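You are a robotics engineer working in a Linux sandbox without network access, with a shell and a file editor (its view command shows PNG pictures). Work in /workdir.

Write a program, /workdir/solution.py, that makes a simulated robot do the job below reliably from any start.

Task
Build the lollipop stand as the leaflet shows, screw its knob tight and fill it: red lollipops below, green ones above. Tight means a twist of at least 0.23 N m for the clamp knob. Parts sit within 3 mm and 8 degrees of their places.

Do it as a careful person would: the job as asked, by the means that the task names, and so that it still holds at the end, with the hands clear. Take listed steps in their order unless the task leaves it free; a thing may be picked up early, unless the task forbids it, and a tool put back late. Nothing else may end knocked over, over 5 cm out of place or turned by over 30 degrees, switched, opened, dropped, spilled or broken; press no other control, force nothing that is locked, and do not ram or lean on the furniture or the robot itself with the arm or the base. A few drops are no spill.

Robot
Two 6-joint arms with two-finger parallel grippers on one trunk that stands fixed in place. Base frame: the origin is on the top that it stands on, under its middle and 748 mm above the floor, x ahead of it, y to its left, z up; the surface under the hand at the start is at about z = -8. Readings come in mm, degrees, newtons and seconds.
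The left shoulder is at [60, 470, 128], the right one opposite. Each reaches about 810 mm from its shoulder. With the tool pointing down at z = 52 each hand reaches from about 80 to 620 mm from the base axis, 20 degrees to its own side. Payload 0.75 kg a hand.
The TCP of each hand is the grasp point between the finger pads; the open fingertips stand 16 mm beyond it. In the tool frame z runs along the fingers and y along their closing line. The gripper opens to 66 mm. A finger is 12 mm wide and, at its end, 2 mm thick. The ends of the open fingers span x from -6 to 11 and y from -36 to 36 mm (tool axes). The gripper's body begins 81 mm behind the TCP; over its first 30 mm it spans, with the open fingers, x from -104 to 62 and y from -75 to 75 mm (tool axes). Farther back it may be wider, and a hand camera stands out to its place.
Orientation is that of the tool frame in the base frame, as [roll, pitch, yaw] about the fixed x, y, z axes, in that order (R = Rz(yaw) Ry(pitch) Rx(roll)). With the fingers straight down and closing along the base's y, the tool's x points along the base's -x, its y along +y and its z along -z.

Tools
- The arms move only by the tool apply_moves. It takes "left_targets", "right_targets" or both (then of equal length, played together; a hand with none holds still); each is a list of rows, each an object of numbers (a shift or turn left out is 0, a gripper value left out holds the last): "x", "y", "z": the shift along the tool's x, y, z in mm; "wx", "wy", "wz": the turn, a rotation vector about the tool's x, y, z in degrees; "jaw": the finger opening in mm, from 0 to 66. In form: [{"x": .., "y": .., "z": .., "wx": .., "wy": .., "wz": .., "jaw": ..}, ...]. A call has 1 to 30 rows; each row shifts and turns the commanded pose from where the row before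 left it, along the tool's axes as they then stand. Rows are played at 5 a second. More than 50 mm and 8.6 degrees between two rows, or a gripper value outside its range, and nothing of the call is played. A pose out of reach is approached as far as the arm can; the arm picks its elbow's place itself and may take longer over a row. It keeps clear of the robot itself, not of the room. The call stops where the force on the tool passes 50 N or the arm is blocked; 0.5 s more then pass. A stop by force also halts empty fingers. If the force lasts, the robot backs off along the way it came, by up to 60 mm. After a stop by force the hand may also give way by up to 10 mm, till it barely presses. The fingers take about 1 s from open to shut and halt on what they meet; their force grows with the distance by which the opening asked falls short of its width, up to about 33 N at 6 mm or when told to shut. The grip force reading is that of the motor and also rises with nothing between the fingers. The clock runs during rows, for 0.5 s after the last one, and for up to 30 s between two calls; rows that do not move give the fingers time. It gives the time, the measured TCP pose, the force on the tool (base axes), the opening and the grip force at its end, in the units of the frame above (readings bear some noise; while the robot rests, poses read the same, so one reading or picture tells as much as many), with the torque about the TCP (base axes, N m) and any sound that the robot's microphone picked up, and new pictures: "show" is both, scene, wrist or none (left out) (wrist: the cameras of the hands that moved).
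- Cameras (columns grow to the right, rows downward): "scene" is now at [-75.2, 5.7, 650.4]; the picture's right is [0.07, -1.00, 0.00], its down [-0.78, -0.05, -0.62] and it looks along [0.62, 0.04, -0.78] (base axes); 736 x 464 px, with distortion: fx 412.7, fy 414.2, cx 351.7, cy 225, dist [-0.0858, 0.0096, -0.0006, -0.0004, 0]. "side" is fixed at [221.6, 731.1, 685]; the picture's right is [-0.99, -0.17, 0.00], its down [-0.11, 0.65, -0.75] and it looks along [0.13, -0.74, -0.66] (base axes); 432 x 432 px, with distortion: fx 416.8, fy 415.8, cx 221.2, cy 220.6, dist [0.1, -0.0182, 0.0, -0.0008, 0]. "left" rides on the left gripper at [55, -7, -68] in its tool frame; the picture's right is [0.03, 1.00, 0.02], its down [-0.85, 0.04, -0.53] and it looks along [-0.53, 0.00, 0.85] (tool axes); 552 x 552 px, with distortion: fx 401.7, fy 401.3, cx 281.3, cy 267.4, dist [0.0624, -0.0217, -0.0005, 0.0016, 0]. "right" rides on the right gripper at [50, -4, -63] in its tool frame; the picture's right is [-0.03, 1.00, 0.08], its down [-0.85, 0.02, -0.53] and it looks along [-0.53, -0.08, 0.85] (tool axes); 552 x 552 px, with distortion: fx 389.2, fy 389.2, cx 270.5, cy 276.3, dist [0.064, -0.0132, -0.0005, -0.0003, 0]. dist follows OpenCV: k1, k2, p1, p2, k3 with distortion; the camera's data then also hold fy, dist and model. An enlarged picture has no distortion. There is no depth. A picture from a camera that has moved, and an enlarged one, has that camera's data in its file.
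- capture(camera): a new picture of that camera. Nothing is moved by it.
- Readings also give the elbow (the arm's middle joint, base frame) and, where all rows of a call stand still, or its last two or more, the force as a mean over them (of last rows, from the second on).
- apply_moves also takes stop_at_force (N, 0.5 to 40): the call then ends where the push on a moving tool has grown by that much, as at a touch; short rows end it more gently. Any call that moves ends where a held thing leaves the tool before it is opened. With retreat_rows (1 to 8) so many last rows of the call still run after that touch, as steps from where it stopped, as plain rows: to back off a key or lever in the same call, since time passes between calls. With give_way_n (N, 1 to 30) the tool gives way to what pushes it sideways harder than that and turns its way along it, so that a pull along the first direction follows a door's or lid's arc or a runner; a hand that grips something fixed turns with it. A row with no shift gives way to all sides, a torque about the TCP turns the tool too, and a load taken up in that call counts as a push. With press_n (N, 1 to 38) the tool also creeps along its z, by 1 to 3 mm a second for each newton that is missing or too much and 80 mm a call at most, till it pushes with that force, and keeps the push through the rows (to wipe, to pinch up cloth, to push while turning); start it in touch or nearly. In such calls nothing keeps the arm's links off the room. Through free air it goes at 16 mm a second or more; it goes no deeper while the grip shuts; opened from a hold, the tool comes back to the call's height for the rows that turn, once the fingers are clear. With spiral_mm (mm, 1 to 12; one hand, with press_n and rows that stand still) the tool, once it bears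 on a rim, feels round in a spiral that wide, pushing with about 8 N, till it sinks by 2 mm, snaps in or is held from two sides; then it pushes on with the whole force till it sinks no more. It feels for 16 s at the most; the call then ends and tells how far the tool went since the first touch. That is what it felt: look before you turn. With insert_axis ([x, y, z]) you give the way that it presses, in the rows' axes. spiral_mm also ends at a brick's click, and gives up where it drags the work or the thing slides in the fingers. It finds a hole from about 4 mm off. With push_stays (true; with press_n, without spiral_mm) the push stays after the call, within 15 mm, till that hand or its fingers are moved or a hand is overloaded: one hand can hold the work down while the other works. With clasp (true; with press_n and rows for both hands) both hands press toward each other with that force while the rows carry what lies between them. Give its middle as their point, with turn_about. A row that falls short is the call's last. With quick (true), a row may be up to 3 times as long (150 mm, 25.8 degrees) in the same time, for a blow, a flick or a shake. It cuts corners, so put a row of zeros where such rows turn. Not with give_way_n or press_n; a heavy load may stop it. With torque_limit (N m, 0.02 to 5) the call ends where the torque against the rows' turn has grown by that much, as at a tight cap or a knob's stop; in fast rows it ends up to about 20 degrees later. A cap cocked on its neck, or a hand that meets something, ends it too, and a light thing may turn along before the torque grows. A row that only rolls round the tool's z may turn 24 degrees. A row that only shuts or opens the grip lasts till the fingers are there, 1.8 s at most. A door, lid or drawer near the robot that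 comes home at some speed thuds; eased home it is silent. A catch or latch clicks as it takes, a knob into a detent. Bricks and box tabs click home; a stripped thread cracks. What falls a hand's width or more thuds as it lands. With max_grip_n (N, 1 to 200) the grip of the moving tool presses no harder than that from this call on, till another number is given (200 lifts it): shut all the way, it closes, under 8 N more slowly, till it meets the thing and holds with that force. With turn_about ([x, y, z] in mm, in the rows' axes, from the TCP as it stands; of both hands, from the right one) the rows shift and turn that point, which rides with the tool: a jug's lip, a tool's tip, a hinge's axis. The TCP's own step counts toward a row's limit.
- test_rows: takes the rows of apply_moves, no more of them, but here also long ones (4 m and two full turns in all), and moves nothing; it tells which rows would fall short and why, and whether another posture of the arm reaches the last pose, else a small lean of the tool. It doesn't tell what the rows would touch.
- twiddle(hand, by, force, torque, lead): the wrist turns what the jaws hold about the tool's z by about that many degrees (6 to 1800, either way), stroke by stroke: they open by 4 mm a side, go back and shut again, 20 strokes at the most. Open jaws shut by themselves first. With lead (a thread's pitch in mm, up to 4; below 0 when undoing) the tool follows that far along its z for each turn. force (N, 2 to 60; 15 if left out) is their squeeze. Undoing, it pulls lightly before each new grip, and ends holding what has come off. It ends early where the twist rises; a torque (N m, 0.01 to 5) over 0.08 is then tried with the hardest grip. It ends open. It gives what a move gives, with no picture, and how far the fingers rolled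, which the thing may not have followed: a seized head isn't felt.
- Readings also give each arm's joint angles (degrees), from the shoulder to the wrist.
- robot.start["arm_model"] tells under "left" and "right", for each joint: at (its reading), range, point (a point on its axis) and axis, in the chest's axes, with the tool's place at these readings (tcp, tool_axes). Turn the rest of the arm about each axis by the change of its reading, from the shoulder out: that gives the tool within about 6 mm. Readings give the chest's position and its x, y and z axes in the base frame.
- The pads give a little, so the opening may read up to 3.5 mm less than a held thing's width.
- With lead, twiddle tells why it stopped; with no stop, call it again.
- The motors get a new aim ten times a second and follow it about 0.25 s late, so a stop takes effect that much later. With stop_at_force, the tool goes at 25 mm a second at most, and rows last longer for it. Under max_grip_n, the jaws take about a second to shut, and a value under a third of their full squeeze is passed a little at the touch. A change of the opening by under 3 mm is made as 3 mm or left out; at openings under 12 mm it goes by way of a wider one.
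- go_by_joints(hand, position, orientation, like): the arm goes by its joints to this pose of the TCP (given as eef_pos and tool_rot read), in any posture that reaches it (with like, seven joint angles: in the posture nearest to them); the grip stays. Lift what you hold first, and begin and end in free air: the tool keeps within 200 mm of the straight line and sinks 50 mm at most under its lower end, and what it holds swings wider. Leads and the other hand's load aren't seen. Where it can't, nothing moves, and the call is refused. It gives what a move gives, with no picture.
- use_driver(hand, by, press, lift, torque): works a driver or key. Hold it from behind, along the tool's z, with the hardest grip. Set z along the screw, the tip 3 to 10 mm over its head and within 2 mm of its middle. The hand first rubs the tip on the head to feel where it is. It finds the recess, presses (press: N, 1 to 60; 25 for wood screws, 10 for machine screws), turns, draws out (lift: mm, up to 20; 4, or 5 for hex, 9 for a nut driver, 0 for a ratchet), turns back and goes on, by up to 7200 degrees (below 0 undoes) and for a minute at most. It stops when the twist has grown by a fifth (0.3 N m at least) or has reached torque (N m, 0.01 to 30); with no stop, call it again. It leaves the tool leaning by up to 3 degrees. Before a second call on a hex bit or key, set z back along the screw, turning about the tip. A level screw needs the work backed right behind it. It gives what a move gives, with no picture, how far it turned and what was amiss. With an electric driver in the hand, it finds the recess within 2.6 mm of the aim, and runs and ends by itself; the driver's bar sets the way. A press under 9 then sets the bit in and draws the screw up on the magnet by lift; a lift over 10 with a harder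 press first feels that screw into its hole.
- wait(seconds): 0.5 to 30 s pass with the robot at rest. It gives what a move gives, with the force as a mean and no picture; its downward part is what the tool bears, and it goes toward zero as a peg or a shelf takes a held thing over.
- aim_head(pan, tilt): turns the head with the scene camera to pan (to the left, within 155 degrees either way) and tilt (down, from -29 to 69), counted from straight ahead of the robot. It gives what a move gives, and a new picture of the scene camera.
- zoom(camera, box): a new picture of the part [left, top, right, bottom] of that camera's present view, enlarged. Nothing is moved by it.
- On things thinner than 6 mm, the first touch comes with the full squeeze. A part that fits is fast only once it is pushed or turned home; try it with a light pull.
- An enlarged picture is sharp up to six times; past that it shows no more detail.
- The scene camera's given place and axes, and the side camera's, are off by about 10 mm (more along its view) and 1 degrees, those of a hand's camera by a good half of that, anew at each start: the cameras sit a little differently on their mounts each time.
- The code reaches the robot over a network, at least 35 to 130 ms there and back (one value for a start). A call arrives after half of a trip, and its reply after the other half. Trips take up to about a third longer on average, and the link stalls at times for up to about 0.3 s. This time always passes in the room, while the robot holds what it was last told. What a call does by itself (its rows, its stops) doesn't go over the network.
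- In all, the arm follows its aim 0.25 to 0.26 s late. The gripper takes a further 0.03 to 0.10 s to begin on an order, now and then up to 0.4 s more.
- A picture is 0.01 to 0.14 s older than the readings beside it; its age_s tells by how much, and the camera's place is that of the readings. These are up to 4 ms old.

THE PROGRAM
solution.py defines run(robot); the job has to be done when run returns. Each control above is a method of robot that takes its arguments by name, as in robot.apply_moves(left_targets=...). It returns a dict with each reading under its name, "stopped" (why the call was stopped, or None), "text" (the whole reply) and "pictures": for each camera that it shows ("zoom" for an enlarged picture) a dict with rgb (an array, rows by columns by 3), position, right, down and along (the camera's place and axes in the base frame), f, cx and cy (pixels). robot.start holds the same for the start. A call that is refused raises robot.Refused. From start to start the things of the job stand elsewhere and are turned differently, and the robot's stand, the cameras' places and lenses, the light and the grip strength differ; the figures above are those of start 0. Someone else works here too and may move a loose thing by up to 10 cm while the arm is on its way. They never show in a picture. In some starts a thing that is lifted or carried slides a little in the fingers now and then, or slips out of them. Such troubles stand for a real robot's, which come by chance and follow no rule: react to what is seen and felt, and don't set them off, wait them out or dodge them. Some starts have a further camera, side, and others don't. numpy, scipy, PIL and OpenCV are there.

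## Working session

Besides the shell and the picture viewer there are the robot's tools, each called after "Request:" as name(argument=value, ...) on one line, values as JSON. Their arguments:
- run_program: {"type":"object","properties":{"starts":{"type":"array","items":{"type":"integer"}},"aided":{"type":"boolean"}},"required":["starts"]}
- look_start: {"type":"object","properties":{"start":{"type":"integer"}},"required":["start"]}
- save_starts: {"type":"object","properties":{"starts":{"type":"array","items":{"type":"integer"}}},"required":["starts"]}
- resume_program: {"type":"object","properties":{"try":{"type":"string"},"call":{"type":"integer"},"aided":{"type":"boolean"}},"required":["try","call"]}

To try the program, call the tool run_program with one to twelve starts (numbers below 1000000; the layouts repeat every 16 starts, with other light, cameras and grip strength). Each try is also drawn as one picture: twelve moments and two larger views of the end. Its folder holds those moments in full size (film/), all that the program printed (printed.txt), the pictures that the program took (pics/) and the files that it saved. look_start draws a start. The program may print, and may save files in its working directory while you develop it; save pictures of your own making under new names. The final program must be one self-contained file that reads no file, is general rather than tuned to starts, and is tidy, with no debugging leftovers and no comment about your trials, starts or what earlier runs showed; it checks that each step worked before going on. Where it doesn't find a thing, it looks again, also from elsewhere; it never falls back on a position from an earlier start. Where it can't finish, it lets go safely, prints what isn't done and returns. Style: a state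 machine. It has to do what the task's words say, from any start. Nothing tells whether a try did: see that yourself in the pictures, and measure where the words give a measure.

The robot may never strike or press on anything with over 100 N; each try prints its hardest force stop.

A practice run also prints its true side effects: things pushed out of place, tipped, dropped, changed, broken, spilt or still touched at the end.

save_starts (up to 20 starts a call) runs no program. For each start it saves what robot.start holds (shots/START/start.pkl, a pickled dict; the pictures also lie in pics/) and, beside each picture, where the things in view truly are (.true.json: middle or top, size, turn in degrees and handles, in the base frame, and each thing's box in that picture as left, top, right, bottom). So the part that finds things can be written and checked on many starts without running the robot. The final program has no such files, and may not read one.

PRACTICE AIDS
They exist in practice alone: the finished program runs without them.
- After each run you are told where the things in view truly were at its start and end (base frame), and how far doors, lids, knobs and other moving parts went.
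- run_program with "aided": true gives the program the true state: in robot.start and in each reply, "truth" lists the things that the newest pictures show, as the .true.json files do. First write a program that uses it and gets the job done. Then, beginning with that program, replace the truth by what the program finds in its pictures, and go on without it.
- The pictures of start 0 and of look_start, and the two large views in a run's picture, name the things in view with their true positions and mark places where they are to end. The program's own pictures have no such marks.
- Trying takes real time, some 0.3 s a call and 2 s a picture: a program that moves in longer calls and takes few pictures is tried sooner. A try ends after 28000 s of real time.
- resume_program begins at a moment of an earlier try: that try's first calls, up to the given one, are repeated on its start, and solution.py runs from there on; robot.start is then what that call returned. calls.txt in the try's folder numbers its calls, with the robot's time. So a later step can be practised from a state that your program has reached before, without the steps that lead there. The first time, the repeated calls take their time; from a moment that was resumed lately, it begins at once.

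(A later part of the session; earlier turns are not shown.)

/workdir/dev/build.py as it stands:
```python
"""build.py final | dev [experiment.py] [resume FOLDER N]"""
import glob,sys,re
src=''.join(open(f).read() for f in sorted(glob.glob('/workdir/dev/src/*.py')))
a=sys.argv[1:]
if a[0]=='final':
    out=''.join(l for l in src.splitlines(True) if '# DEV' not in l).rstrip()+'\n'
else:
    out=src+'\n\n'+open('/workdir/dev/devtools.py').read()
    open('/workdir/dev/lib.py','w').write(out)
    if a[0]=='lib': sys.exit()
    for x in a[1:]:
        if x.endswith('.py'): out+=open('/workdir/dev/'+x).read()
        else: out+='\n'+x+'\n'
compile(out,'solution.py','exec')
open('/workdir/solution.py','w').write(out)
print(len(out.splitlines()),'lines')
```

```bash
cd /workdir/dev && cat > x1.py <<'EOF'
def run(robot):
    def g(side, jaw, **o):
        r = robot.apply_moves(**{side + '_targets': [{'jaw': jaw}]}, **o); return '%s/%s%s' % (r[side + '_grip_width'], r[side + '_finger_force'], '!' * bool(r['stopped']))
    for a in (1.8, 1.5):
        o = []
        for _ in range(25): g('right', 13); o.append(g('right', a, max_grip_n=200))
        print('air', a, *o)
    for a in (2.4, 1.8):
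        o = []
        for _ in range(16): g('left', 21); o.append(g('left', a, max_grip_n=200))
        print('stick', a, *o)
EOF
python3 build.py dev x1.py
```

```text
2361 lines
```

Request:
resume_program(try="025_start1", call=1027, aided=true)

```text
start 1: the program ran to its end; ended at 1713 s after 164 calls; force stops 0; side effects: ls green broken; picture: runs/031_start1/film.png
truly, at the start (base frame, mm): large tier middle [171.0, 301.0, 6.0], turned -102.0 degrees; small tier middle [156.0, -27.0, 6.0], turned 27.0 degrees; spacer sleeve middle [70.0, -274.0, 13.0], turned -40.0 degrees; red lollipop middle [71.0, 129.0, 1.0], turned 108.0 degrees; green lollipop middle [392.0, 245.0, 9.0], turned -80.0 degrees; green lollipop middle [616.0, 427.0, 1.0], turned -91.0 degrees; red lollipop middle [348.0, 68.0, 7.0], turned -147.0 degrees; green lollipop middle [602.0, 149.0, 28.0], turned 45.0 degrees; red lollipop middle [295.0, -94.0, 1.0], turned 32.0 degrees; green lollipop middle [149.0, 145.0, 1.0], turned -21.0 degrees; red lollipop middle [508.0, 4.0, 1.0], turned -4.0 degrees; clamp knob middle [292.0, -224.0, 6.0], turned 35.0 degrees; lollipop holder middle [434.0, 288.0, 11.0], turned -96.0 degrees; lollipop holder middle [375.0, -108.0, 14.0], turned -92.0 degrees
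truly, at the end (base frame, mm): large tier middle [296.0, 107.0, 44.0], turned 91.0 degrees; small tier middle [295.0, 107.0, 110.0], turned 1.0 degrees; spacer sleeve middle [295.0, 108.0, 77.0], turned -130.0 degrees; red lollipop middle [339.0, 150.0, 76.0], turned -96.0 degrees; green lollipop middle [394.0, 246.0, 9.0], turned -80.0 degrees; green lollipop middle [616.0, 427.0, 1.0], turned -91.0 degrees; red lollipop middle [254.0, 62.0, 76.0], turned -95.0 degrees; green lollipop middle [602.0, 149.0, 28.0], turned 45.0 degrees; red lollipop middle [339.0, 63.0, 76.0], turned -150.0 degrees; green lollipop middle [329.0, 109.0, 142.0], turned -55.0 degrees; red lollipop middle [251.0, 152.0, 76.0], turned -156.0 degrees; clamp knob middle [295.0, 107.0, 136.0], turned -94.0 degrees; lollipop holder middle [434.0, 288.0, 11.0], turned -96.0 degrees; lollipop stand foot middle [295.0, 107.0, 66.0], turned -89.0 degrees; leaflet middle [645.0, 11.0, 118.0], turned -108.0 degrees; lollipop holder middle [375.0, -108.0, 14.0], turned -92.0 degrees
air 1.8 0.9/0.1 2.0/0.0 2.0/0.0 2.3/0.1 2.6/0.1 1.2/0.0 2.3/0.0 2.9/0.1 1.4/0.0 1.2/0.0 2.3/0.2 2.3/0.0 2.6/0.1 1.2/0.1 2.6/0.0 0.9/0.0 2.0/0.0 2.0/0.1 1.7/0.1 1.7/0.1 1.2/0.0 2.3/0.1 2.6/0.1 0.9/0.0 2.0/0.0
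air 1.5 1.7/0.0 1.7/0.1 1.2/0.0 2.3/0.1 0.9/0.0 1.4/0.1 1.2/0.0 2.0/0.1 2.3/0.0 0.6/0.0 0.9/0.0 2.0/0.0 2.3/0.1 2.3/0.1 0.6/0.0 1.4/0.1 0.9/0.2 1.7/0.1 1.4/0.0 0.9/0.0 2.0/0.0 2.0/0.1 1.7/0.1 1.4/0.0 0.9/0.1
stick 2.4 2.9/5.2 3.2/3.7 2.9/1.4! 2.6/3.1 2.3/3.0 2.9/0.0 2.3/2.7 2.3/2.2 2.9/0.5 2.3/2.5 2.9/0.4 2.3/2.4 2.6/0.5 2.3/2.8 2.6/0.1 3.5/0.1
stick 1.8 2.3/2.9 2.0/0.7 2.3/4.2 2.9/0.2 1.2/32.5 2.3/0.2 2.3/3.8 3.2/0.1 2.3/3.4 2.3/2.5 2.6/0.0 2.0/1.2 1.4/0.7 1.2/33.2 2.0/4.2 2.3/0.3
```

```bash
cd /workdir/dev && cat > x1.py <<'EOF'
def run(robot):
    def g(side, jaw, **o):
        r = robot.apply_moves(**{side + '_targets': [{'jaw': jaw}]}, **o); return '%s/%s%s' % (r[side + '_grip_width'], r[side + '_finger_force'], '!' * bool(r['stopped']))
    o = []
    for _ in range(50): g('left', 13); o.append(g('left', 2.4, max_grip_n=200))
    print('stick', *o)
    R = Rotation.from_euler('xyz', robot.start['left_tool_rot'], True).as_matrix(); d = R.T @ np.array([0.93, -0.09, 0.35])
    for k in range(4):
        g('left', 18); robot.apply_moves(left_targets=[dict(zip('xyz', (d * (6 if k == 0 else 3)).tolist()))]); print(k, g('left', 3.0), g('left', 18), g('left', 3.0))
    g('left', 30)
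EOF
python3 build.py dev x1.py
```

```text
2360 lines
```

Request:
resume_program(try="025_start1", call=1027, aided=true)

```text
start 1: the program ran to its end; ended at 1678 s after 121 calls; force stops 0; side effects: ls green broken; picture: runs/032_start1/film.png
truly, at the start (base frame, mm): large tier middle [171.0, 301.0, 6.0], turned -102.0 degrees; small tier middle [156.0, -27.0, 6.0], turned 27.0 degrees; spacer sleeve middle [70.0, -274.0, 13.0], turned -40.0 degrees; red lollipop middle [71.0, 129.0, 1.0], turned 108.0 degrees; green lollipop middle [392.0, 245.0, 9.0], turned -80.0 degrees; green lollipop middle [616.0, 427.0, 1.0], turned -91.0 degrees; red lollipop middle [348.0, 68.0, 7.0], turned -147.0 degrees; green lollipop middle [602.0, 149.0, 28.0], turned 45.0 degrees; red lollipop middle [295.0, -94.0, 1.0], turned 32.0 degrees; green lollipop middle [149.0, 145.0, 1.0], turned -21.0 degrees; red lollipop middle [508.0, 4.0, 1.0], turned -4.0 degrees; clamp knob middle [292.0, -224.0, 6.0], turned 35.0 degrees; lollipop holder middle [434.0, 288.0, 11.0], turned -96.0 degrees; lollipop holder middle [375.0, -108.0, 14.0], turned -92.0 degrees
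truly, at the end (base frame, mm): large tier middle [296.0, 107.0, 44.0], turned 91.0 degrees; small tier middle [295.0, 107.0, 110.0], turned 1.0 degrees; spacer sleeve middle [295.0, 108.0, 77.0], turned -130.0 degrees; red lollipop middle [339.0, 150.0, 76.0], turned -96.0 degrees; green lollipop middle [394.0, 246.0, 9.0], turned -81.0 degrees; green lollipop middle [616.0, 427.0, 1.0], turned -91.0 degrees; red lollipop middle [254.0, 62.0, 76.0], turned -95.0 degrees; green lollipop middle [602.0, 149.0, 28.0], turned 45.0 degrees; red lollipop middle [339.0, 63.0, 76.0], turned -150.0 degrees; green lollipop middle [329.0, 109.0, 142.0], turned -55.0 degrees; red lollipop middle [251.0, 152.0, 76.0], turned -156.0 degrees; clamp knob middle [295.0, 107.0, 136.0], turned -94.0 degrees; lollipop holder middle [434.0, 288.0, 11.0], turned -96.0 degrees; lollipop stand foot middle [295.0, 107.0, 66.0], turned -89.0 degrees; leaflet middle [645.0, 11.0, 118.0], turned -108.0 degrees; lollipop holder middle [375.0, -108.0, 14.0], turned -92.0 degrees
stick 2.9/4.5 3.2/4.3 2.6/4.0! 2.6/3.2 2.3/1.9 2.3/3.0 2.9/0.0 2.3/2.2 2.6/0.5 3.2/0.0 2.6/0.7 2.3/3.5 2.6/0.1 2.3/2.8 2.9/0.6 2.3/2.9 2.9/0.6 2.3/3.0 2.6/0.1 3.2/0.0 2.6/0.1 2.3/3.4 2.9/0.6 2.3/2.4 2.3/2.2 2.6/0.0 2.3/2.4 2.6/0.2 3.2/0.1 2.6/0.7 3.2/0.1 2.6/1.0 3.2/0.1 2.6/1.0 3.2/0.1 2.3/0.7 2.3/1.0 2.9/0.3 2.3/2.0 2.6/0.1 3.2/0.0 2.6/1.1 2.9/0.0 2.6/1.7 2.9/0.1 2.3/2.0 2.3/2.9 3.5/0.1 2.6/0.0 2.3/3.4
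0 2.6/0.4 17.7/0.0 3.2/0.1
1 2.6/0.1 17.7/0.1 3.2/0.1
2 2.6/0.5 17.7/0.0 3.2/0.2
3 2.3/0.8 18.3/0.1 2.9/0.1
```

```bash
cd /workdir/dev; ls; wc -l src/*; df -h /workdir | tail -1
```

```text
a.txt
b.txt
ba.pkl
build.py
calls.py
cam.py
dbg
devtools.py
e.py
e1.py
e2.py
e3.py
ed.py
gr.py
items.pkl
kin.py
lag.pkl
lib.py
ls_truth.py
m.png
mont.py
moves.pkl
old
oor.py
pic.py
res.sh
res2.sh
rp.py
sm.py
src
t1.py
t10.py
t10b.py
t11.py
t12.py
t13.py
t14.py
t15.py
t16.py
t17.py
t18.py
t19.py
t2.py
t20.py
t21.py
t22.py
t23.py
t24.py
t25.py
t26.py
t27.py
t28.py
t29.py
t3.py
t30.py
t31.py
t32.py
t33.py
t34.py
t35.py
t36.py
t37.py
t38.py
t39.py
t4.py
t40.py
t41.py
t42.py
t43.py
t5.py
t6.py
t7.py
t8.py
t9.py
t9b.py
tr.py
tt.sh
x1.py
    29 src/00_head.py
   201 src/10_geometry.py
    98 src/20_shapes.py
   236 src/30_arm.py
   120 src/40_pictures.py
   179 src/45_fit.py
   157 src/50_rig.py
   137 src/60_calibration.py
   412 src/70_survey.py
   196 src/80_planner.py
   458 src/90_job.py
  2223 total
/dev/vda        252G   15G   67G  19% /
```

```bash
cd /workdir/dev; cat src/00_head.py src/10_geometry.py src/20_shapes.py
```

```text
"""Builds the lollipop stand, screws its knob tight and fills it with lollipops.

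The robot first calibrates its joints and cameras on the lollipop heads.  It then keeps a
model of the table, in which every thing is a few convex solids.  The same solids are fitted
to the pictures, tell what hides what, and keep the arms clear.  The class Job at the end of
the file is the state machine.  Lengths are in mm, angles in radians, poses 4 x 4 matrices.
"""
import copy
import functools
import itertools
import math
from collections import Counter, namedtuple

import cv2
import numpy as np
from numpy.linalg import inv, norm
from scipy.optimize import nnls
from scipy.spatial import ConvexHull
from scipy.spatial.transform import Rotation

DEG = math.pi / 180
X, Y, Z = np.eye(3)
RANDOM = np.random.default_rng(0)


class Setback(Exception):
    """A step did not work."""


# ---------------------------------------------------------------------------- geometry

def unit(vectors):
    return vectors / (norm(vectors, axis=-1, keepdims=True) + 1e-12)


def angle(a, b):
    return np.arccos(np.clip((unit(a) * unit(b)).sum(-1), -1, 1))


def shift(vector):
    pose = np.eye(4)
    pose[:3, 3] = vector
    return pose


def turn(vector):
    pose = np.eye(4)
    pose[:3, :3] = cv2.Rodrigues(np.array(vector, float))[0]
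    return pose


def turn_of(pose):
    return Rotation.from_matrix(pose[:3, :3]).as_rotvec()


def put(pose, points):
    return points @ pose[:3, :3].T + pose[:3, 3]


def nudged(pose, step):
    """The pose shifted by step[:3] and turned on the spot by step[3:6], in the base's axes."""
    return shift(pose[:3, 3] + step[:3]) @ turn(step[3:6]) @ shift(-pose[:3, 3]) @ pose


def pointing(place, axis):
    """A pose at the place with its z along the axis and its y level."""
    return shift(place) @ turn(Z * math.atan2(axis[1], axis[0])) @ turn(Y * angle(axis, Z))


def swung(pose, axis):
    """The pose with its z brought along the axis by the least turn."""
    return nudged(pose, np.r_[0, 0, 0, unit(np.cross(pose[:3, 2], axis)) * angle(pose[:3, 2], axis)])


def best_step(score, spread, rounds=7, count=300):
    """Cross-entropy search round zero.  score(steps, blur) is sharp when blur reaches 0."""
    mean, root = np.zeros(len(spread)), np.eye(len(spread))
    for blur in np.linspace(1, 0, rounds):
        steps = mean + RANDOM.normal(size=(count, len(spread))) @ root.T
        steps[0] = mean
        best = steps[np.argsort(-score(steps * spread, blur))[:count // 12]]
        mean = best.mean(0)
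        root = np.linalg.cholesky(np.cov(best.T) + 0.15 * root @ root.T)
    return mean * spread


class Solid:
    """A convex piece.  One with a colour is looked for in pictures; margin is kept free."""

    def __init__(self, corners, colour=None, margin=0.0):
        hull = ConvexHull(corners)
        self.corners, self.colour, self.margin = hull.points[hull.vertices], colour, margin
        self.faces = np.unique(hull.equations.round(5), axis=0)
        self.middle = self.corners.mean(0)
        self.radius = norm(self.corners - self.middle, axis=1).max()
        marks = []
        for face, side in itertools.product(range(len(hull.simplices) if colour else 0), range(3)):
            other = hull.neighbors[face, side]
            normals = hull.equations[[face, other], :3]
            if other > face and normals[0] @ normals[1] < 0.99999:
                a, b = hull.points[np.delete(hull.simplices[face], side)]
                count = math.ceil(norm(b - a) / max(3, self.radius / 15))
                marks += [[a + (b - a) * (k + 0.5) / count, (b - a) / count, *normals]
                          for k in range(count)]
        self.marks = np.array(marks)

    def outline(self, eye):
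        """Points on the edges that show from the eye, with outward normals across the view."""
        points, runs, one, other = self.marks.transpose(1, 0, 2)
        sight = unit(eye - points)
        facing = [(sight * normals).sum(1) > 0 for normals in (one, other)]
        sharp = (one * other).sum(1) < 0.5
        normals = np.cross(runs, sight)
        keep = (facing[0] != facing[1]) | (facing[0] & sharp)
        keep &= norm(normals, axis=1) > 0.25 * norm(runs, axis=1)
        normals *= np.sign((normals * (points - self.middle)).sum(1, keepdims=True))
        return points[keep], unit(normals[keep]), (facing[0] != facing[1])[keep]

    def hides(self, eye, points, slack):
        """Which of the points lie behind or in the solid, grown by the slack."""
        height = self.faces[:, :3] @ eye + self.faces[:, 3] - slack
        rate = (points - eye) @ self.faces[:, :3].T + 1e-12
        meets = -height / rate
        enters = np.where(rate < 0, meets, 0).max(1, initial=0)
        return enters < np.where(rate > 0, meets, 1).min(1, initial=1)


def box(x, y, z, colour=None, margin=0.0):
    return Solid(list(itertools.product(x, y, z)), colour, margin)


def prism(profile, half, colour=None, margin=0.0):
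    """A profile of (x, z) pairs, drawn out by half to either side."""
    return Solid([(x, y, z) for x, z in profile for y in (-half, half)], colour, margin)


def lathe(profile, sides, colour=None, at=(0, 0), margin=0.0):
    """A solid of revolution from (radius, height) pairs; four sides make it square."""
    angles = (np.arange(sides) + 0.5) * 2 * math.pi / sides
    return Solid([(at[0] + r * math.cos(a), at[1] + r * math.sin(a), z)
                  for r, z in profile for a in angles], colour, margin)


class Body:
    """Solids that move as one, at a pose and enlarged by a scale."""

    def __init__(self, kind, pose, scale=1.0):
        self.kind, self.pose, self.scale, self.solids = kind, pose, scale, SHAPES[kind]

    @property
    def place(self):
        return self.pose[:3, 3]

    @property
    def axis(self):
        return self.pose[:3, 2]

    def at(self, pose, growth=1.0):
        twin = copy.copy(self)
        twin.pose, twin.scale = pose, self.scale * growth
        return twin

    def outward(self, points):
        return put(self.pose, np.asarray(points) * self.scale)

    def inward(self, points):
        return (points - self.place) @ self.pose[:3, :3] / self.scale

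    def rim(self, eye):
        """Points on the outlines that the coloured solids have from the eye."""
        return self.outward(np.vstack([solid.outline(self.inward(eye))[0]
                                       for solid in self.solids if solid.colour]))


def joined(bodies):
    """One body made of all, in the frame of the first."""
    whole = copy.copy(bodies[0])
    whole.solids = [Solid(whole.inward(body.outward(solid.corners)), solid.colour)
                    for body in bodies for solid in body.solids]
    return whole


class Crowd:
    """Bodies frozen where they are, or swept along a vector, for tests of distance and sight."""

    def __init__(self, bodies, sweep=None):
        self.pieces = [(body, solid) for body in bodies for solid in body.solids
                       if solid.colour != "hole"]
        self.corners = [body.outward(solid.corners) for body, solid in self.pieces]
        if sweep is not None:
            self.corners = [np.vstack([corners, corners + sweep]) for corners in self.corners]
        self.margins = np.array([solid.margin for _, solid in self.pieces])
        self.low = np.array([corners.min(0) for corners in self.corners]).reshape(-1, 3)
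        self.high = np.array([corners.max(0) for corners in self.corners]).reshape(-1, 3)

    def gap(self, other, enough):
        """The least distance to the other crowd less the margins, up to enough."""
        margins = self.margins[:, None] + other.margins
        apart = np.maximum(self.low[:, None] - other.high, other.low - self.high[:, None])
        bounds = norm(np.maximum(apart, 0), axis=2) - margins
        for i, j in zip(*np.nonzero(bounds < enough)):
            if bounds[i, j] < enough:
                enough = min(enough, distance(self.corners[i], other.corners[j]) - margins[i, j])
                if enough < -3:
                    break
        return enough

    def hides(self, eye, points, slack=-0.3):
        """Which of the points the eye cannot see."""
        hidden = np.zeros(len(points), bool)
        if not len(points):
            return hidden
        aim = points.mean(0) - eye
        middles = (self.low + self.high) / 2 - eye
        off = norm(middles - np.clip(middles @ aim / (aim @ aim), 0, 1)[:, None] * aim, axis=1)
        reach = norm(points - eye - aim, axis=1).max() + norm(self.high - self.low, axis=1) / 2
        for i in np.nonzero(off < reach + slack)[0]:
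            body, solid = self.pieces[i]
            hidden |= solid.hides(body.inward(eye), body.inward(points), slack)
        return hidden


def distance(one, other):
    """The distance between the convex hulls of two sets of corners."""
    system = np.zeros((5, len(one) + len(other)))
    system[:3] = np.vstack([one - one[0], one[0] - other]).T
    system[3, :len(one)] = system[4, len(one):] = 1e4
    return nnls(system, np.array([0, 0, 0, 1e4, 1e4]), maxiter=1000)[1]


# ------------------------------------------------------------------------------ shapes

HEAD = 12.0             # radius of a lollipop's head
STICK = 69.5            # from the middle of the head to the end of the stick
LYING = 81 * DEG        # how far a lollipop is tipped when it lies on the table
DISC = 4.3              # thickness of a tier's disc
HUB = 26.8              # height of a tier's hub, and of the knob
SOCKET = 25.5           # height of a socket's mouth over the tier's underside
COLLAR = 38.6           # height of the foot's collar, on which the large tier rests
SLEEVE = 40.6           # height of the sleeve
THREAD = 6.5            # how far the knob is screwed down
POST = 148.0            # height of the foot with its post and stud
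SOCKETS = {"large tier": [63.4 * unit(x * X + y * Y) for x in (-1, 1) for y in (-1, 1)],
           "small tier": [35.4 * way for way in (X, Y, -X, -Y)]}
STACK = {"large tier": COLLAR, "sleeve": COLLAR + HUB, "small tier": COLLAR + HUB + SLEEVE,
         "knob": COLLAR + 2 * HUB + SLEEVE}
BEARERS = {"red": "large tier", "green": "small tier"}


def hole(radius, height, sides, at=(0, 0)):
    """The dark mouth of a hole, which shows in pictures but takes up no room."""
    return lathe([(radius, height - 0.05), (radius, height + 0.05)], sides, "hole", at)


def tier_shape(kind, radius, colour):
    solids = [lathe([(radius, 0), (radius, DISC)], 48, colour),
              lathe([(15.1, DISC), (15.1, HUB)], 24, colour), hole(8.5, HUB, 4), hole(8.5, 0, 4)]
    for place in SOCKETS[kind]:
        solids += [lathe([(6.2, DISC), (6.2, SOCKET)], 14, colour, place),
                   hole(4.3, SOCKET, 10, place)]
    return solids


def lollipop_shape(colour):
    return [lathe([(4.7, 11.4), (10, 7), (HEAD, 0), (10.5, -6.2), (2.3, -15)], 14, colour),
            lathe([(2.3, -15), (5.4, -21)], 8, colour),
            lathe([(1.7, -STICK), (1.7, -21)], 10, "white")]


def head_shape(colour):
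    arc = np.arange(12, 180, 26) * DEG
    return [lathe(1.02 * HEAD * np.c_[np.sin(arc), np.cos(arc)], 14, colour)]


def finger_shape(side):
    def section(z, xs, ys):
        return [(x, side * y, z) for x in xs for y in ys]
    knuckle = section(-25, (-23, 16), (2.5, 22))
    return [Solid(section(16, (-4.5, 6.5), (0, 2)) + knuckle, margin=0.8),
            Solid(knuckle + section(-50, (-31, 26), (4, 29)) + section(-72, (-25, 20), (6, 29)),
                  margin=1.5)]


SHAPES = {
    "foot": [lathe([(61.5, 0), (61.5, 9.5), (12.8, 21.5)], 48, "red"),
             lathe([(12.8, 21.5), (12.8, COLLAR)], 20, "red"),
             lathe([(8.1, COLLAR), (8.1, 126), (4.6, 130.5)], 4, "metal"),
             lathe([(3.7, 130.5), (3.7, POST - 1)], 10, "metal")],
    "large tier": tier_shape("large tier", 75.0, "yellow"),
    "small tier": tier_shape("small tier", 45.0, "blue"),
    "sleeve": [lathe([(13.5, 0), (13.5, SLEEVE)], 24, "white"),
               hole(8.8, 0, 16), hole(8.8, SLEEVE, 16)],
    "knob": [lathe([(14.8, 0), (14.8, 21.7), (11.8, HUB)], 24, "black"), hole(4.2, 0, 10)],
    "red": lollipop_shape("red"),
    "green": lollipop_shape("green"),
    "red head": head_shape("red"),
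    "green head": head_shape("green"),
    "holder": [box((-101, 101), (-21, 21), (0, 13), "wood")]
    + [lathe([(6.6, 13), (6.6, 35.7)], 12, "white", (x, 0)) for x in (-81, -27, 27, 81)],
    "leaflet": [prism([(0, 4.7), (2.5, 3), (152.5, 263), (150, 264.7)], 210, "white", 2),
                prism([(1, 0), (194, 0), (194, 3), (1, 3)], 210),
                prism([(3, 0), (194, 0), (150, 255)], 130)],
    "table": [box((-300, 1000), (-900, 900), (-50, 0))],
    "headroom": [box((-300, 1000), (-900, 900), (0, 190)), box((450, 1000), (-900, 900), (0, 350))],
    "room": [lathe([(51, -20), (51, 0)], 20), lathe([(46, 0), (46, 40), (38, 56)], 20),
             prism([(-32, 0), (32, 0), (18, 70), (-46, 70)], 32, margin=5),
             prism([(-46, 70), (18, 70), (-88, 600), (-152, 600)], 32, margin=20),
             box((-200, -60), (-60, 60), (640, 760), margin=50),
             box((790, 900), (-900, 900), (0, 900)), box((-300, 900), (680, 900), (0, 900)),
             box((-300, 900), (-900, -680), (0, 900))],
    "mount": [box((-200, 105), (-105, 105), (-148, -128)),
              Solid([(x, y * side, z) for x, y in ((-200, 102), (56, 102), (102, 56))
                     for side in (-1, 1) for z in (-128, -118)]),
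              lathe([(75, -128), (75, -50), (55, 20)], 12, margin=25)],
    "upper arm": [box((-25, 25), (-50, 50), (0, 320), margin=10),
                  box((0, 85), (-50, 50), (275, 325), margin=10)],
    "forearm": [box((-28, 28), (-50, 50), (-25, 200), margin=10),
                lathe([(45, 200), (45, 320)], 8, margin=10)],
    "hand": [box((-35, 27), (-77, 77), (-100, -69), margin=3),
             box((-42, 35), (-35, 35), (-225, -100), margin=5),
             box((-118, -40), (-25, 38), (-140, -92), margin=4)],
    "turning hand": [lathe([(28, 5), (62, 60), (62, 95)], 12), lathe([(85, 85), (128, 110), (128, 250)], 12)],
    "camera": [box((-14, 14), (-14, 14), (-28, 0), margin=3)],
    "left finger": finger_shape(1),
    "right finger": finger_shape(-1),
}
```

```bash
cd /workdir/dev; cat src/90_job.py | head -420
```

```text
# ------------------------------------------------------------------------ state machine

ORDER = ["foot", *STACK, *["red"] * 4, *["green"] * 4]      # the leaflet's steps
ROUNDS = 16     # rounds of looking and trying that one step may take
SQUEEZE = 5     # N for a lollipop, which a hard grip spoils
PINCH = 2.0     # opening for its stick, as shutting on a thin thing gives the full squeeze
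STROKE = 300 * DEG      # by which the knob is turned with one grip
TIGHT = 0.23    # N m that the task asks for


def lower_end(thing):
    return thing.outward(-STICK * Z) if thing.kind in LOLLIPOPS else thing.place


def off_seat(thing, seat):
    """How far the thing's lower end is from where it belongs."""
    return lower_end(thing) - lower_end(thing.at(seated(seat)))


def is_home(thing, seat):
    miss, rest = off_seat(thing, seat), THREAD if thing.kind == "knob" else 0
    return norm(miss[:2]) < 4 and miss[2] < rest + 4 and angle(thing.axis, Z) < 9 * DEG


def aligned(pose, seat, kind):
    """The thing's pose brought to the seat by the least turn."""
    goal = seated(seat)
    spin = turn_of(inv(goal) @ swung(pose, goal[:3, 2]))[2]
    if kind in SOCKETS:
        spin = round(spin / (90 * DEG)) * 90 * DEG
    return goal @ turn(Z * spin)


class Job:
    """Each state is a method that does its step, checks it and returns the next state."""

    def __init__(self, robot):
        self.robot, self.rig = robot, Rig(robot)
        self.survey = Survey(self.rig)
        self.calibrated = self.tight = False
        self.rounds = Counter()                 # for each step
        self.thing, self.seats = None, []       # what is being handled, and where it belongs
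        self.take = self.leave = None           # the moves planned for it
        self.tries = 0                          # to mount it as it is held
        self.twists = []                        # as read while the knob turned freely
        self.twist = 0.0                        # what the knob has borne
        self.jammed = False                     # whether the knob has got stiff too high up

    def run(self):
        state = self.calibrate
        state = getattr(self, getattr(self, "resume", "calibrate"))  # DEV
        while state:
            self.resume = state.__name__; trace("STATE", self.resume); snapshot(self); checkpoint(self)  # DEV
            try:
                state = state()
            except (Setback, self.robot.Refused) as trouble:
                print(f"Setback in {state.__name__}: {trouble}")
                trace("SETBACK", trouble)  # DEV
                state = self.recover if self.may_go_on() else self.give_up

    def missing(self):
        built = Counter(part.kind for part in self.survey.stand)
        return list((Counter(ORDER) - built).elements())

    def may_go_on(self):
        step = len(self.missing()), self.tight
        self.rounds[step] += 1
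        return self.rounds[step] <= ROUNDS

    # The states.

    def calibrate(self):
        """Raises the arms, and finds out where they and the cameras truly are."""
        rig = self.rig
        for arm in rig.arms:
            arm.anchor()
            raised = np.r_[arm.joints[0], PARKED[1:5], arm.joints[5]]
            arm.follow([arm.joints, raised], FAST)
            arm.follow([raised, PARKED], FAST)
        rig.things = [Body("headroom", np.eye(4))]
        calibration = Calibration(rig)
        calibration.find_marks()
        for arm in rig.arms:
            calibration.tour(arm)
        calibration.solve()
        rig.things = []
        self.survey.find_leaflet(calibration.album)
        self.calibrated = True
        return self.look

    def look(self):
        """Brings the model of the table up to date."""
        self.rig.park()
        self.survey.update()
        return self.choose if self.may_go_on() else self.give_up

    def choose(self):
        """Picks the thing for the next step."""
        survey = self.survey
        if self.leave and self.arm.load:
            return self.replan
        if survey.built("knob") and not self.tight:
            return self.steady
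        if not self.missing():
            return self.finish
        self.thing = min(survey.loose(self.missing()[0]), default=None,
                         key=lambda thing: survey.visits(thing) + len(survey.burdens(thing)))
        return self.inspect if self.thing else self.search

    def search(self):
        """Looks from elsewhere for a thing that the head does not see."""
        kind = self.missing()[0]
        if not self.survey.search(kind):
            raise Setback(f"no {kind} is to be found")
        return self.choose

    def inspect(self):
        """Takes a close look at the chosen thing."""
        self.thing = self.survey.inspect(self.thing)
        if self.thing is None:
            return self.look
        if self.thing.kind == "foot":
            self.survey.stand.append(self.thing)
            return self.choose
        return self.plan

    def plan(self):
        """Plans the thing's moves, or turns to another one that must first get out of its way."""
        survey, thing = self.survey, self.thing
        self.seats = free_seats(thing.kind, survey.stand) if thing.kind == self.missing()[0] else []
        in_the_way = [other for other in survey.burdens(thing) if survey.visits(other) < 2]
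        if not in_the_way:
            if plan := Planner(self.rig, thing, self.seats).plan():
                self.take, self.leave = plan
                return self.pick
            in_the_way = [other for other in survey.near(Crowd([thing]), [*STACK, *LOLLIPOPS], 30)
                          if other is not thing and survey.visits(other) < 2]
        if not in_the_way:
            raise Setback(f"no hand can take the {thing.kind} where it lies")
        self.thing = min(in_the_way, key=survey.visits)
        return self.inspect

    def pick(self):
        """Takes the thing and lifts it."""
        thing, take, arm = self.thing, self.take, self.take.grasp.arm
        arm.hold = self.close_on(thing, take)
        arm.load, self.tries = thing, 0
        self.survey.forget(thing)
        gripped = arm.tool
        for step in take.site.way:
            arm.slide(shift(step) @ gripped)
        return self.aim if self.leave.site.seat else self.lay

    def replan(self):
        """Finds a new way to mount what is held or, failing that, to lay it down."""
        self.rig.travel(self.rig.other(self.arm), PARKED)
        planner = Planner(self.rig, self.thing, self.seats)
        grasp = self.leave.grasp._replace(hold=self.arm.hold)
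        self.tries += 1
        leave = (self.tries < 4 and planner.mount(grasp)) or planner.lay(grasp)
        if leave is None:
            raise Setback(f"there is no place to lay the {self.thing.kind} down")
        self.leave = leave
        return self.aim if leave.site.seat else self.lay

    def lay(self):
        """Lays the load on the table."""
        leave, arm = self.leave, self.arm
        tool = leave.site.pose @ inv(arm.hold)
        self.rig.travel(arm, arm.reach(shift(leave.site.way[-1]) @ leave.tool))
        arm.settle(shift(10 * Z) @ tool)
        arm.slide(tool, GENTLE)
        self.let_go()
        return self.look

    def aim(self):
        """Holds the load over its seat, and measures from two sides how it sits in the fingers."""
        rig, arm, leave = self.rig, self.arm, self.leave
        rig.travel(arm, arm.reach(shift(leave.site.way[-1]) @ leave.tool))
        arm.hold = inv(arm.tool) @ self.measured(arm.carried()[0]).pose
        as_planned = norm(turn_of(self.seated_tool() @ inv(leave.tool))) < 7 * DEG
        return self.insert if as_planned else self.replan

    def insert(self):
        """Lowers the load to its seat, and checks that it is there before it is let go."""
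        arm, seat = self.arm, self.leave.site.seat
        for _ in range(3):
            arm.arrive(shift((seat.depth + 5) * Z) @ self.seated_tool(), Z, 0.7)
            held = arm.carried()[0]
            pictures = self.survey.on_stand(self.glance(), held)
            found, share = fit(held, pictures, self.survey.around(), 0.7, 0.5)
            trace("glance", found.place - held.place, turn_of(found.pose @ inv(held.pose)) / DEG, share, "off", off_seat(found, seat))  # DEV
            if share < 0.35:
                return self.again("has slid in the fingers")
            arm.hold = inv(arm.tool) @ found.pose
            if norm(off_seat(found, seat)[:2]) < 0.8:
                break
        tool = self.seated_tool()
        rest = THREAD * self.thing.scale if self.thing.kind == "knob" else 0
        for height in np.linspace(seat.depth, rest - 2, math.ceil(seat.depth / 10) + 1)[1:]:
            goal = shift(height * Z) @ tool
            arm.slide(goal, GENTLE)
            trace("down", height, arm.tool[:3, 3] - goal[:3, 3], turn_of(arm.tool @ inv(tool)) / DEG, arm.reply[arm.side + "_force"], arm.opening)  # DEV
            if not self.work_in(goal, 3.5 + max(rest - height, 0)):
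                break
        found = self.measured(arm.carried()[0])
        arm.hold = inv(arm.tool) @ found.pose
        trace("seated", off_seat(found, seat), found.axis)  # DEV
        return self.release if is_home(found, seat) else self.again("did not go home")

    def release(self):
        """Lets go of the load at its seat."""
        self.let_go()
        return self.verify

    def verify(self):
        """Checks that the thing stays in its seat with the hand off it."""
        thing, seat = self.thing, self.leave.site.seat
        thing.pose = self.measured(thing).pose
        trace("mounted", thing.kind, off_seat(thing, seat), thing.axis)  # DEV
        if not is_home(thing, seat):
            site = Site(thing.pose, [(seat.depth + HOVER - off_seat(thing, seat)[2]) * Z])
            _, plan, _ = Planner(self.rig, thing, self.seats).options(site)
            if plan is None or not self.may_go_on():
                raise Setback(f"the {thing.kind} does not sit in its place")
            self.take, self.leave = plan
            return self.pick
        if thing.kind in STACK:
            thing.pose = aligned(thing.pose, seat, thing.kind)
        self.survey.stand.append(thing)
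        return self.look

    def steady(self):
        """Holds the stand by a socket, so that it cannot turn along with the knob."""
        tier, knob = (self.survey.built(kind)[0] for kind in ("large tier", "knob"))
        ghosts = [Body("turning hand", knob.pose), *self.arm.bodies(self.over_knob(0))[4:]]
        move = Planner(self.rig, tier, more=ghosts).steadying(self.rig.other(self.arm))
        if move is None:
            raise Setback("the free hand cannot hold the stand")
        self.close_on(tier, move)
        self.twists = []
        return self.unscrew if self.jammed else self.screw

    def unscrew(self):
        """Turns a jammed knob back by one stroke."""
        self.grip_knob(STROKE / 2)
        for _ in range(20):
            self.arm.roll(-STROKE / 20)
        self.jammed = False
        return self.screw

    def screw(self):
        """Turns the knob by one stroke, or till the twist rises."""
        arm = self.arm
        self.grip_knob(-STROKE / 2)
        while arm.joints[5] < STROKE / 2:
            arm.roll(STROKE / 20)
            self.twists.append(arm.twist)
            if arm.twist > min(np.median(self.twists), 0.1) + 0.15:
                trace("stiff", np.array(self.twists[-20:]))  # DEV
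                return self.tighten
        trace("stroke", np.array(self.twists[-20:]), arm.tool[:3, 3], arm.reply[arm.side + "_force"], self.rig.other(arm).tool[:3, 3])  # DEV
        if len(self.twists) > 12 * 20:
            raise Setback("the knob turns without getting tight")
        return self.screw

    def tighten(self):
        """Turns the knob on in small steps, till the twist stays well over what is asked."""
        arm, twists = self.arm, [0, 0, 0]
        friction = np.clip(np.median(self.twists), 0, 0.1)
        self.grip_knob(-STROKE / 4)
        while len(twists) < 30 and min(twists[-3:]) < 1.6 * TIGHT and twists[-1] < 2.5 * TIGHT:
            arm.roll((3 if twists[-1] < 1.6 * TIGHT else 1) * DEG)
            twists.append(arm.twist - friction)
            self.rig.other(arm).note(arm.reply); trace("twist", twists[-1], arm.joints[5] / DEG, arm.tool[:3, 3], arm.reply[arm.side + "_force"], self.rig.other(arm).tool[:3, 3], arm.reply[self.rig.other(arm).side + "_force"])  # DEV
        arm.roll(-4 * DEG)
        self.twist = max(map(min, zip(twists, twists[1:], twists[2:])))
        return self.check_knob if self.twist > 1.2 * TIGHT else self.screw

    def check_knob(self):
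        """Lets go of the stand, and checks that the knob has come down on the small tier."""
        self.open_up(self.arm)
        self.open_up(self.rig.other(self.arm))
        knob = self.survey.built("knob")[0]
        gap = off_seat(self.measured(knob), self.leave.site.seat)[2]
        trace("knob gap", gap, self.twist, len(self.twists))  # DEV
        self.jammed = gap > 3
        if self.jammed:
            raise Setback("the knob is stiff before it is down")
        print(f"The knob is tight with a twist of {self.twist:.2f} N m.")
        self.tight = True
        return self.look

    def recover(self):
        """After a setback: finds out whether the load is still held, and frees the hands."""
        if not self.calibrated:
            return self.calibrate
        if self.leave and self.arm.load and not self.arm.holds(self.leave.grasp.width):
            print(f"The {self.thing.kind} has slipped out of the fingers.")
            seat, lost = self.leave.site.seat, self.arm.carried()[0]
            if seat and norm(off_seat(lost, seat)[:2]) < 5:
                self.arm.hold = inv(self.arm.tool) @ aligned(lost.pose, seat, lost.kind)
                return self.release
            self.arm.load = None
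        self.free_hands()
        return self.look

    def finish(self):
        """The job is done, and the arms are parked."""
        print("The stand is built, tight and filled.")

    def give_up(self):
        """Lays down what is held, draws the hands back and tells what is not done."""
        self.seats = []
        for _ in range(4):
            try:
                self.free_hands()
                if self.leave and self.arm.load:
                    self.replan()
                    self.lay()
                self.rig.park()
                break
            except (Setback, self.robot.Refused) as trouble:
                print(f"Setback in clearing the hands: {trouble}")
        print("Not done:", ", ".join(self.missing() + ["tightening the knob"] * (not self.tight)))

    # What the states share.

    @property
    def arm(self):
        return self.leave.grasp.arm

    def close_on(self, thing, move):
        """Grips the thing if it is still there.  Gives its pose in the tool frame."""
        rig, (arm, hold, width) = self.rig, move.grasp
        rig.tried.append(move.tool)
        rig.travel(rig.other(arm), PARKED)
        arm.grip(move.opening)
        rig.travel(arm, arm.reach(move.tool @ shift(-BACK * Z)))
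        picture = rig.picture(arm)
        found, share = fit(thing.at(move.site.pose), [picture], self.survey.around(thing),
                           (1.5, 1.5, 0), 0)
        trace("pre-grasp", found.place - thing.place, share)  # DEV
        show("pregrasp", [picture], [found])  # DEV
        if share < 0.3:
            raise Setback(f"the {thing.kind} is no longer where it was")
        arm.arrive(found.pose @ inv(hold), -move.tool[:3, 2], 1.0)
        arm.grip(PINCH if width < 6 else 0, max_grip_n=SQUEEZE if thing.kind in LOLLIPOPS else 200)
        trace("grip", arm.opening, width, arm.reply[arm.side + "_finger_force"])  # DEV
        if not arm.holds(width):
            arm.grip(move.opening)
            raise Setback(f"the fingers did not close on the {thing.kind}")
        miss = (inv(arm.tool) @ found.pose @ inv(hold))[:3, 3]
        return shift(miss * (1, 0, 1)) @ hold

    def over_knob(self, height, roll=0.0):
        """The joint angles with which the hand is that far over its grip on the knob."""
        knob = self.survey.built("knob")[0]
        joints = self.arm.solve(knob.pose @ shift((24 + height) * Z) @ turn(Y * math.pi))
        if joints is None:
            raise Setback("the knob is out of reach")
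        return np.r_[joints[:5], roll]

    def grip_knob(self, roll):
        """Takes a new grip on the knob, and bears down on it lightly."""
        rig, arm = self.rig, self.arm
        self.open_up(arm)
        arm.grip(self.leave.opening)
        rig.travel(arm, self.over_knob(35, roll))
        picture = rig.picture(arm)
        if not self.survey.fit_stand([picture], [self.survey.stand[0].pose], 2):
            raise Setback("the stand is no longer where it was")
        show("screw", [picture], self.survey.stand)  # DEV
        arm.arrive(arm.tool_at(self.over_knob(0, roll)), Z, 1.0)
        arm.grip(0, max_grip_n=200)
        if not arm.holds(self.leave.grasp.width):
            raise Setback("the fingers did not close on the knob")
        arm.slide(shift(-4 * Z) @ arm.tool, GENTLE)

    def seated_tool(self):
        """The tool's pose that brings the load to its seat, as it is held now."""
        hold = self.arm.hold
        return aligned(self.leave.tool @ hold, self.leave.site.seat, self.thing.kind) @ inv(hold)

    def scene(self):
        """The middle and the radius of a ball round the stand and a load over it."""
        foot = self.survey.stand[0]
        return foot.outward(105 * Z), 125 * foot.scale

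    def glance(self):
        """Pictures of the stand by the head and by the free hand, from where that is."""
        return [self.rig.close_up(*self.scene(), arm) for arm in (None, self.rig.other(self.arm))]

    def measured(self, thing):
        """The thing at its seat or over it, fitted from two sides against the stand."""
        survey, arm, leave, seat = self.survey, self.arm, self.leave, self.leave.site.seat
        mouth = lower_end(thing.at(seated(seat))) + (seat.depth + 2) * Z
        points = np.vstack([np.linspace(mouth, mouth + 36 * Z, 14),
                            mouth + 12 * np.array([X, Y, -X, -Y]), landmarks(seat.bearer, 6)])
        ghosts = arm.bodies(arm.reach(leave.tool))[2:]
        ghosts += arm.bodies(arm.reach(leave.tool @ shift(-BACK * Z)))[2:]
        pictures = survey.views(self.rig.other(arm), thing, points, self.glance(), self.scene(),
                                (12, 45), ghosts)
        pictures = survey.on_stand(pictures, thing)
        found, share = survey.refit(thing, pictures)
        trace("measured", found.place - thing.place, turn_of(found.pose @ inv(thing.pose)) / DEG if thing.kind not in LOLLIPOPS else found.axis, len(pictures), share)  # DEV
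        show("measured", pictures, [found, *survey.stand])  # DEV
        if share < 0.33:
            survey.forget(thing)
            raise Setback(f"the {thing.kind} is not to be seen at its seat")
        return found

    def work_in(self, goal, lag):
        """Where the load has stuck on its way down, stirs it lightly.  Tells whether it went."""
        arm = self.arm
        for radius in (1.5, 2.5):
            if arm.tool[2, 3] - goal[2, 3] < lag:
                break
            twist = 3 * radius * DEG if self.thing.kind in SOCKETS else 0
            load = goal @ arm.hold
```

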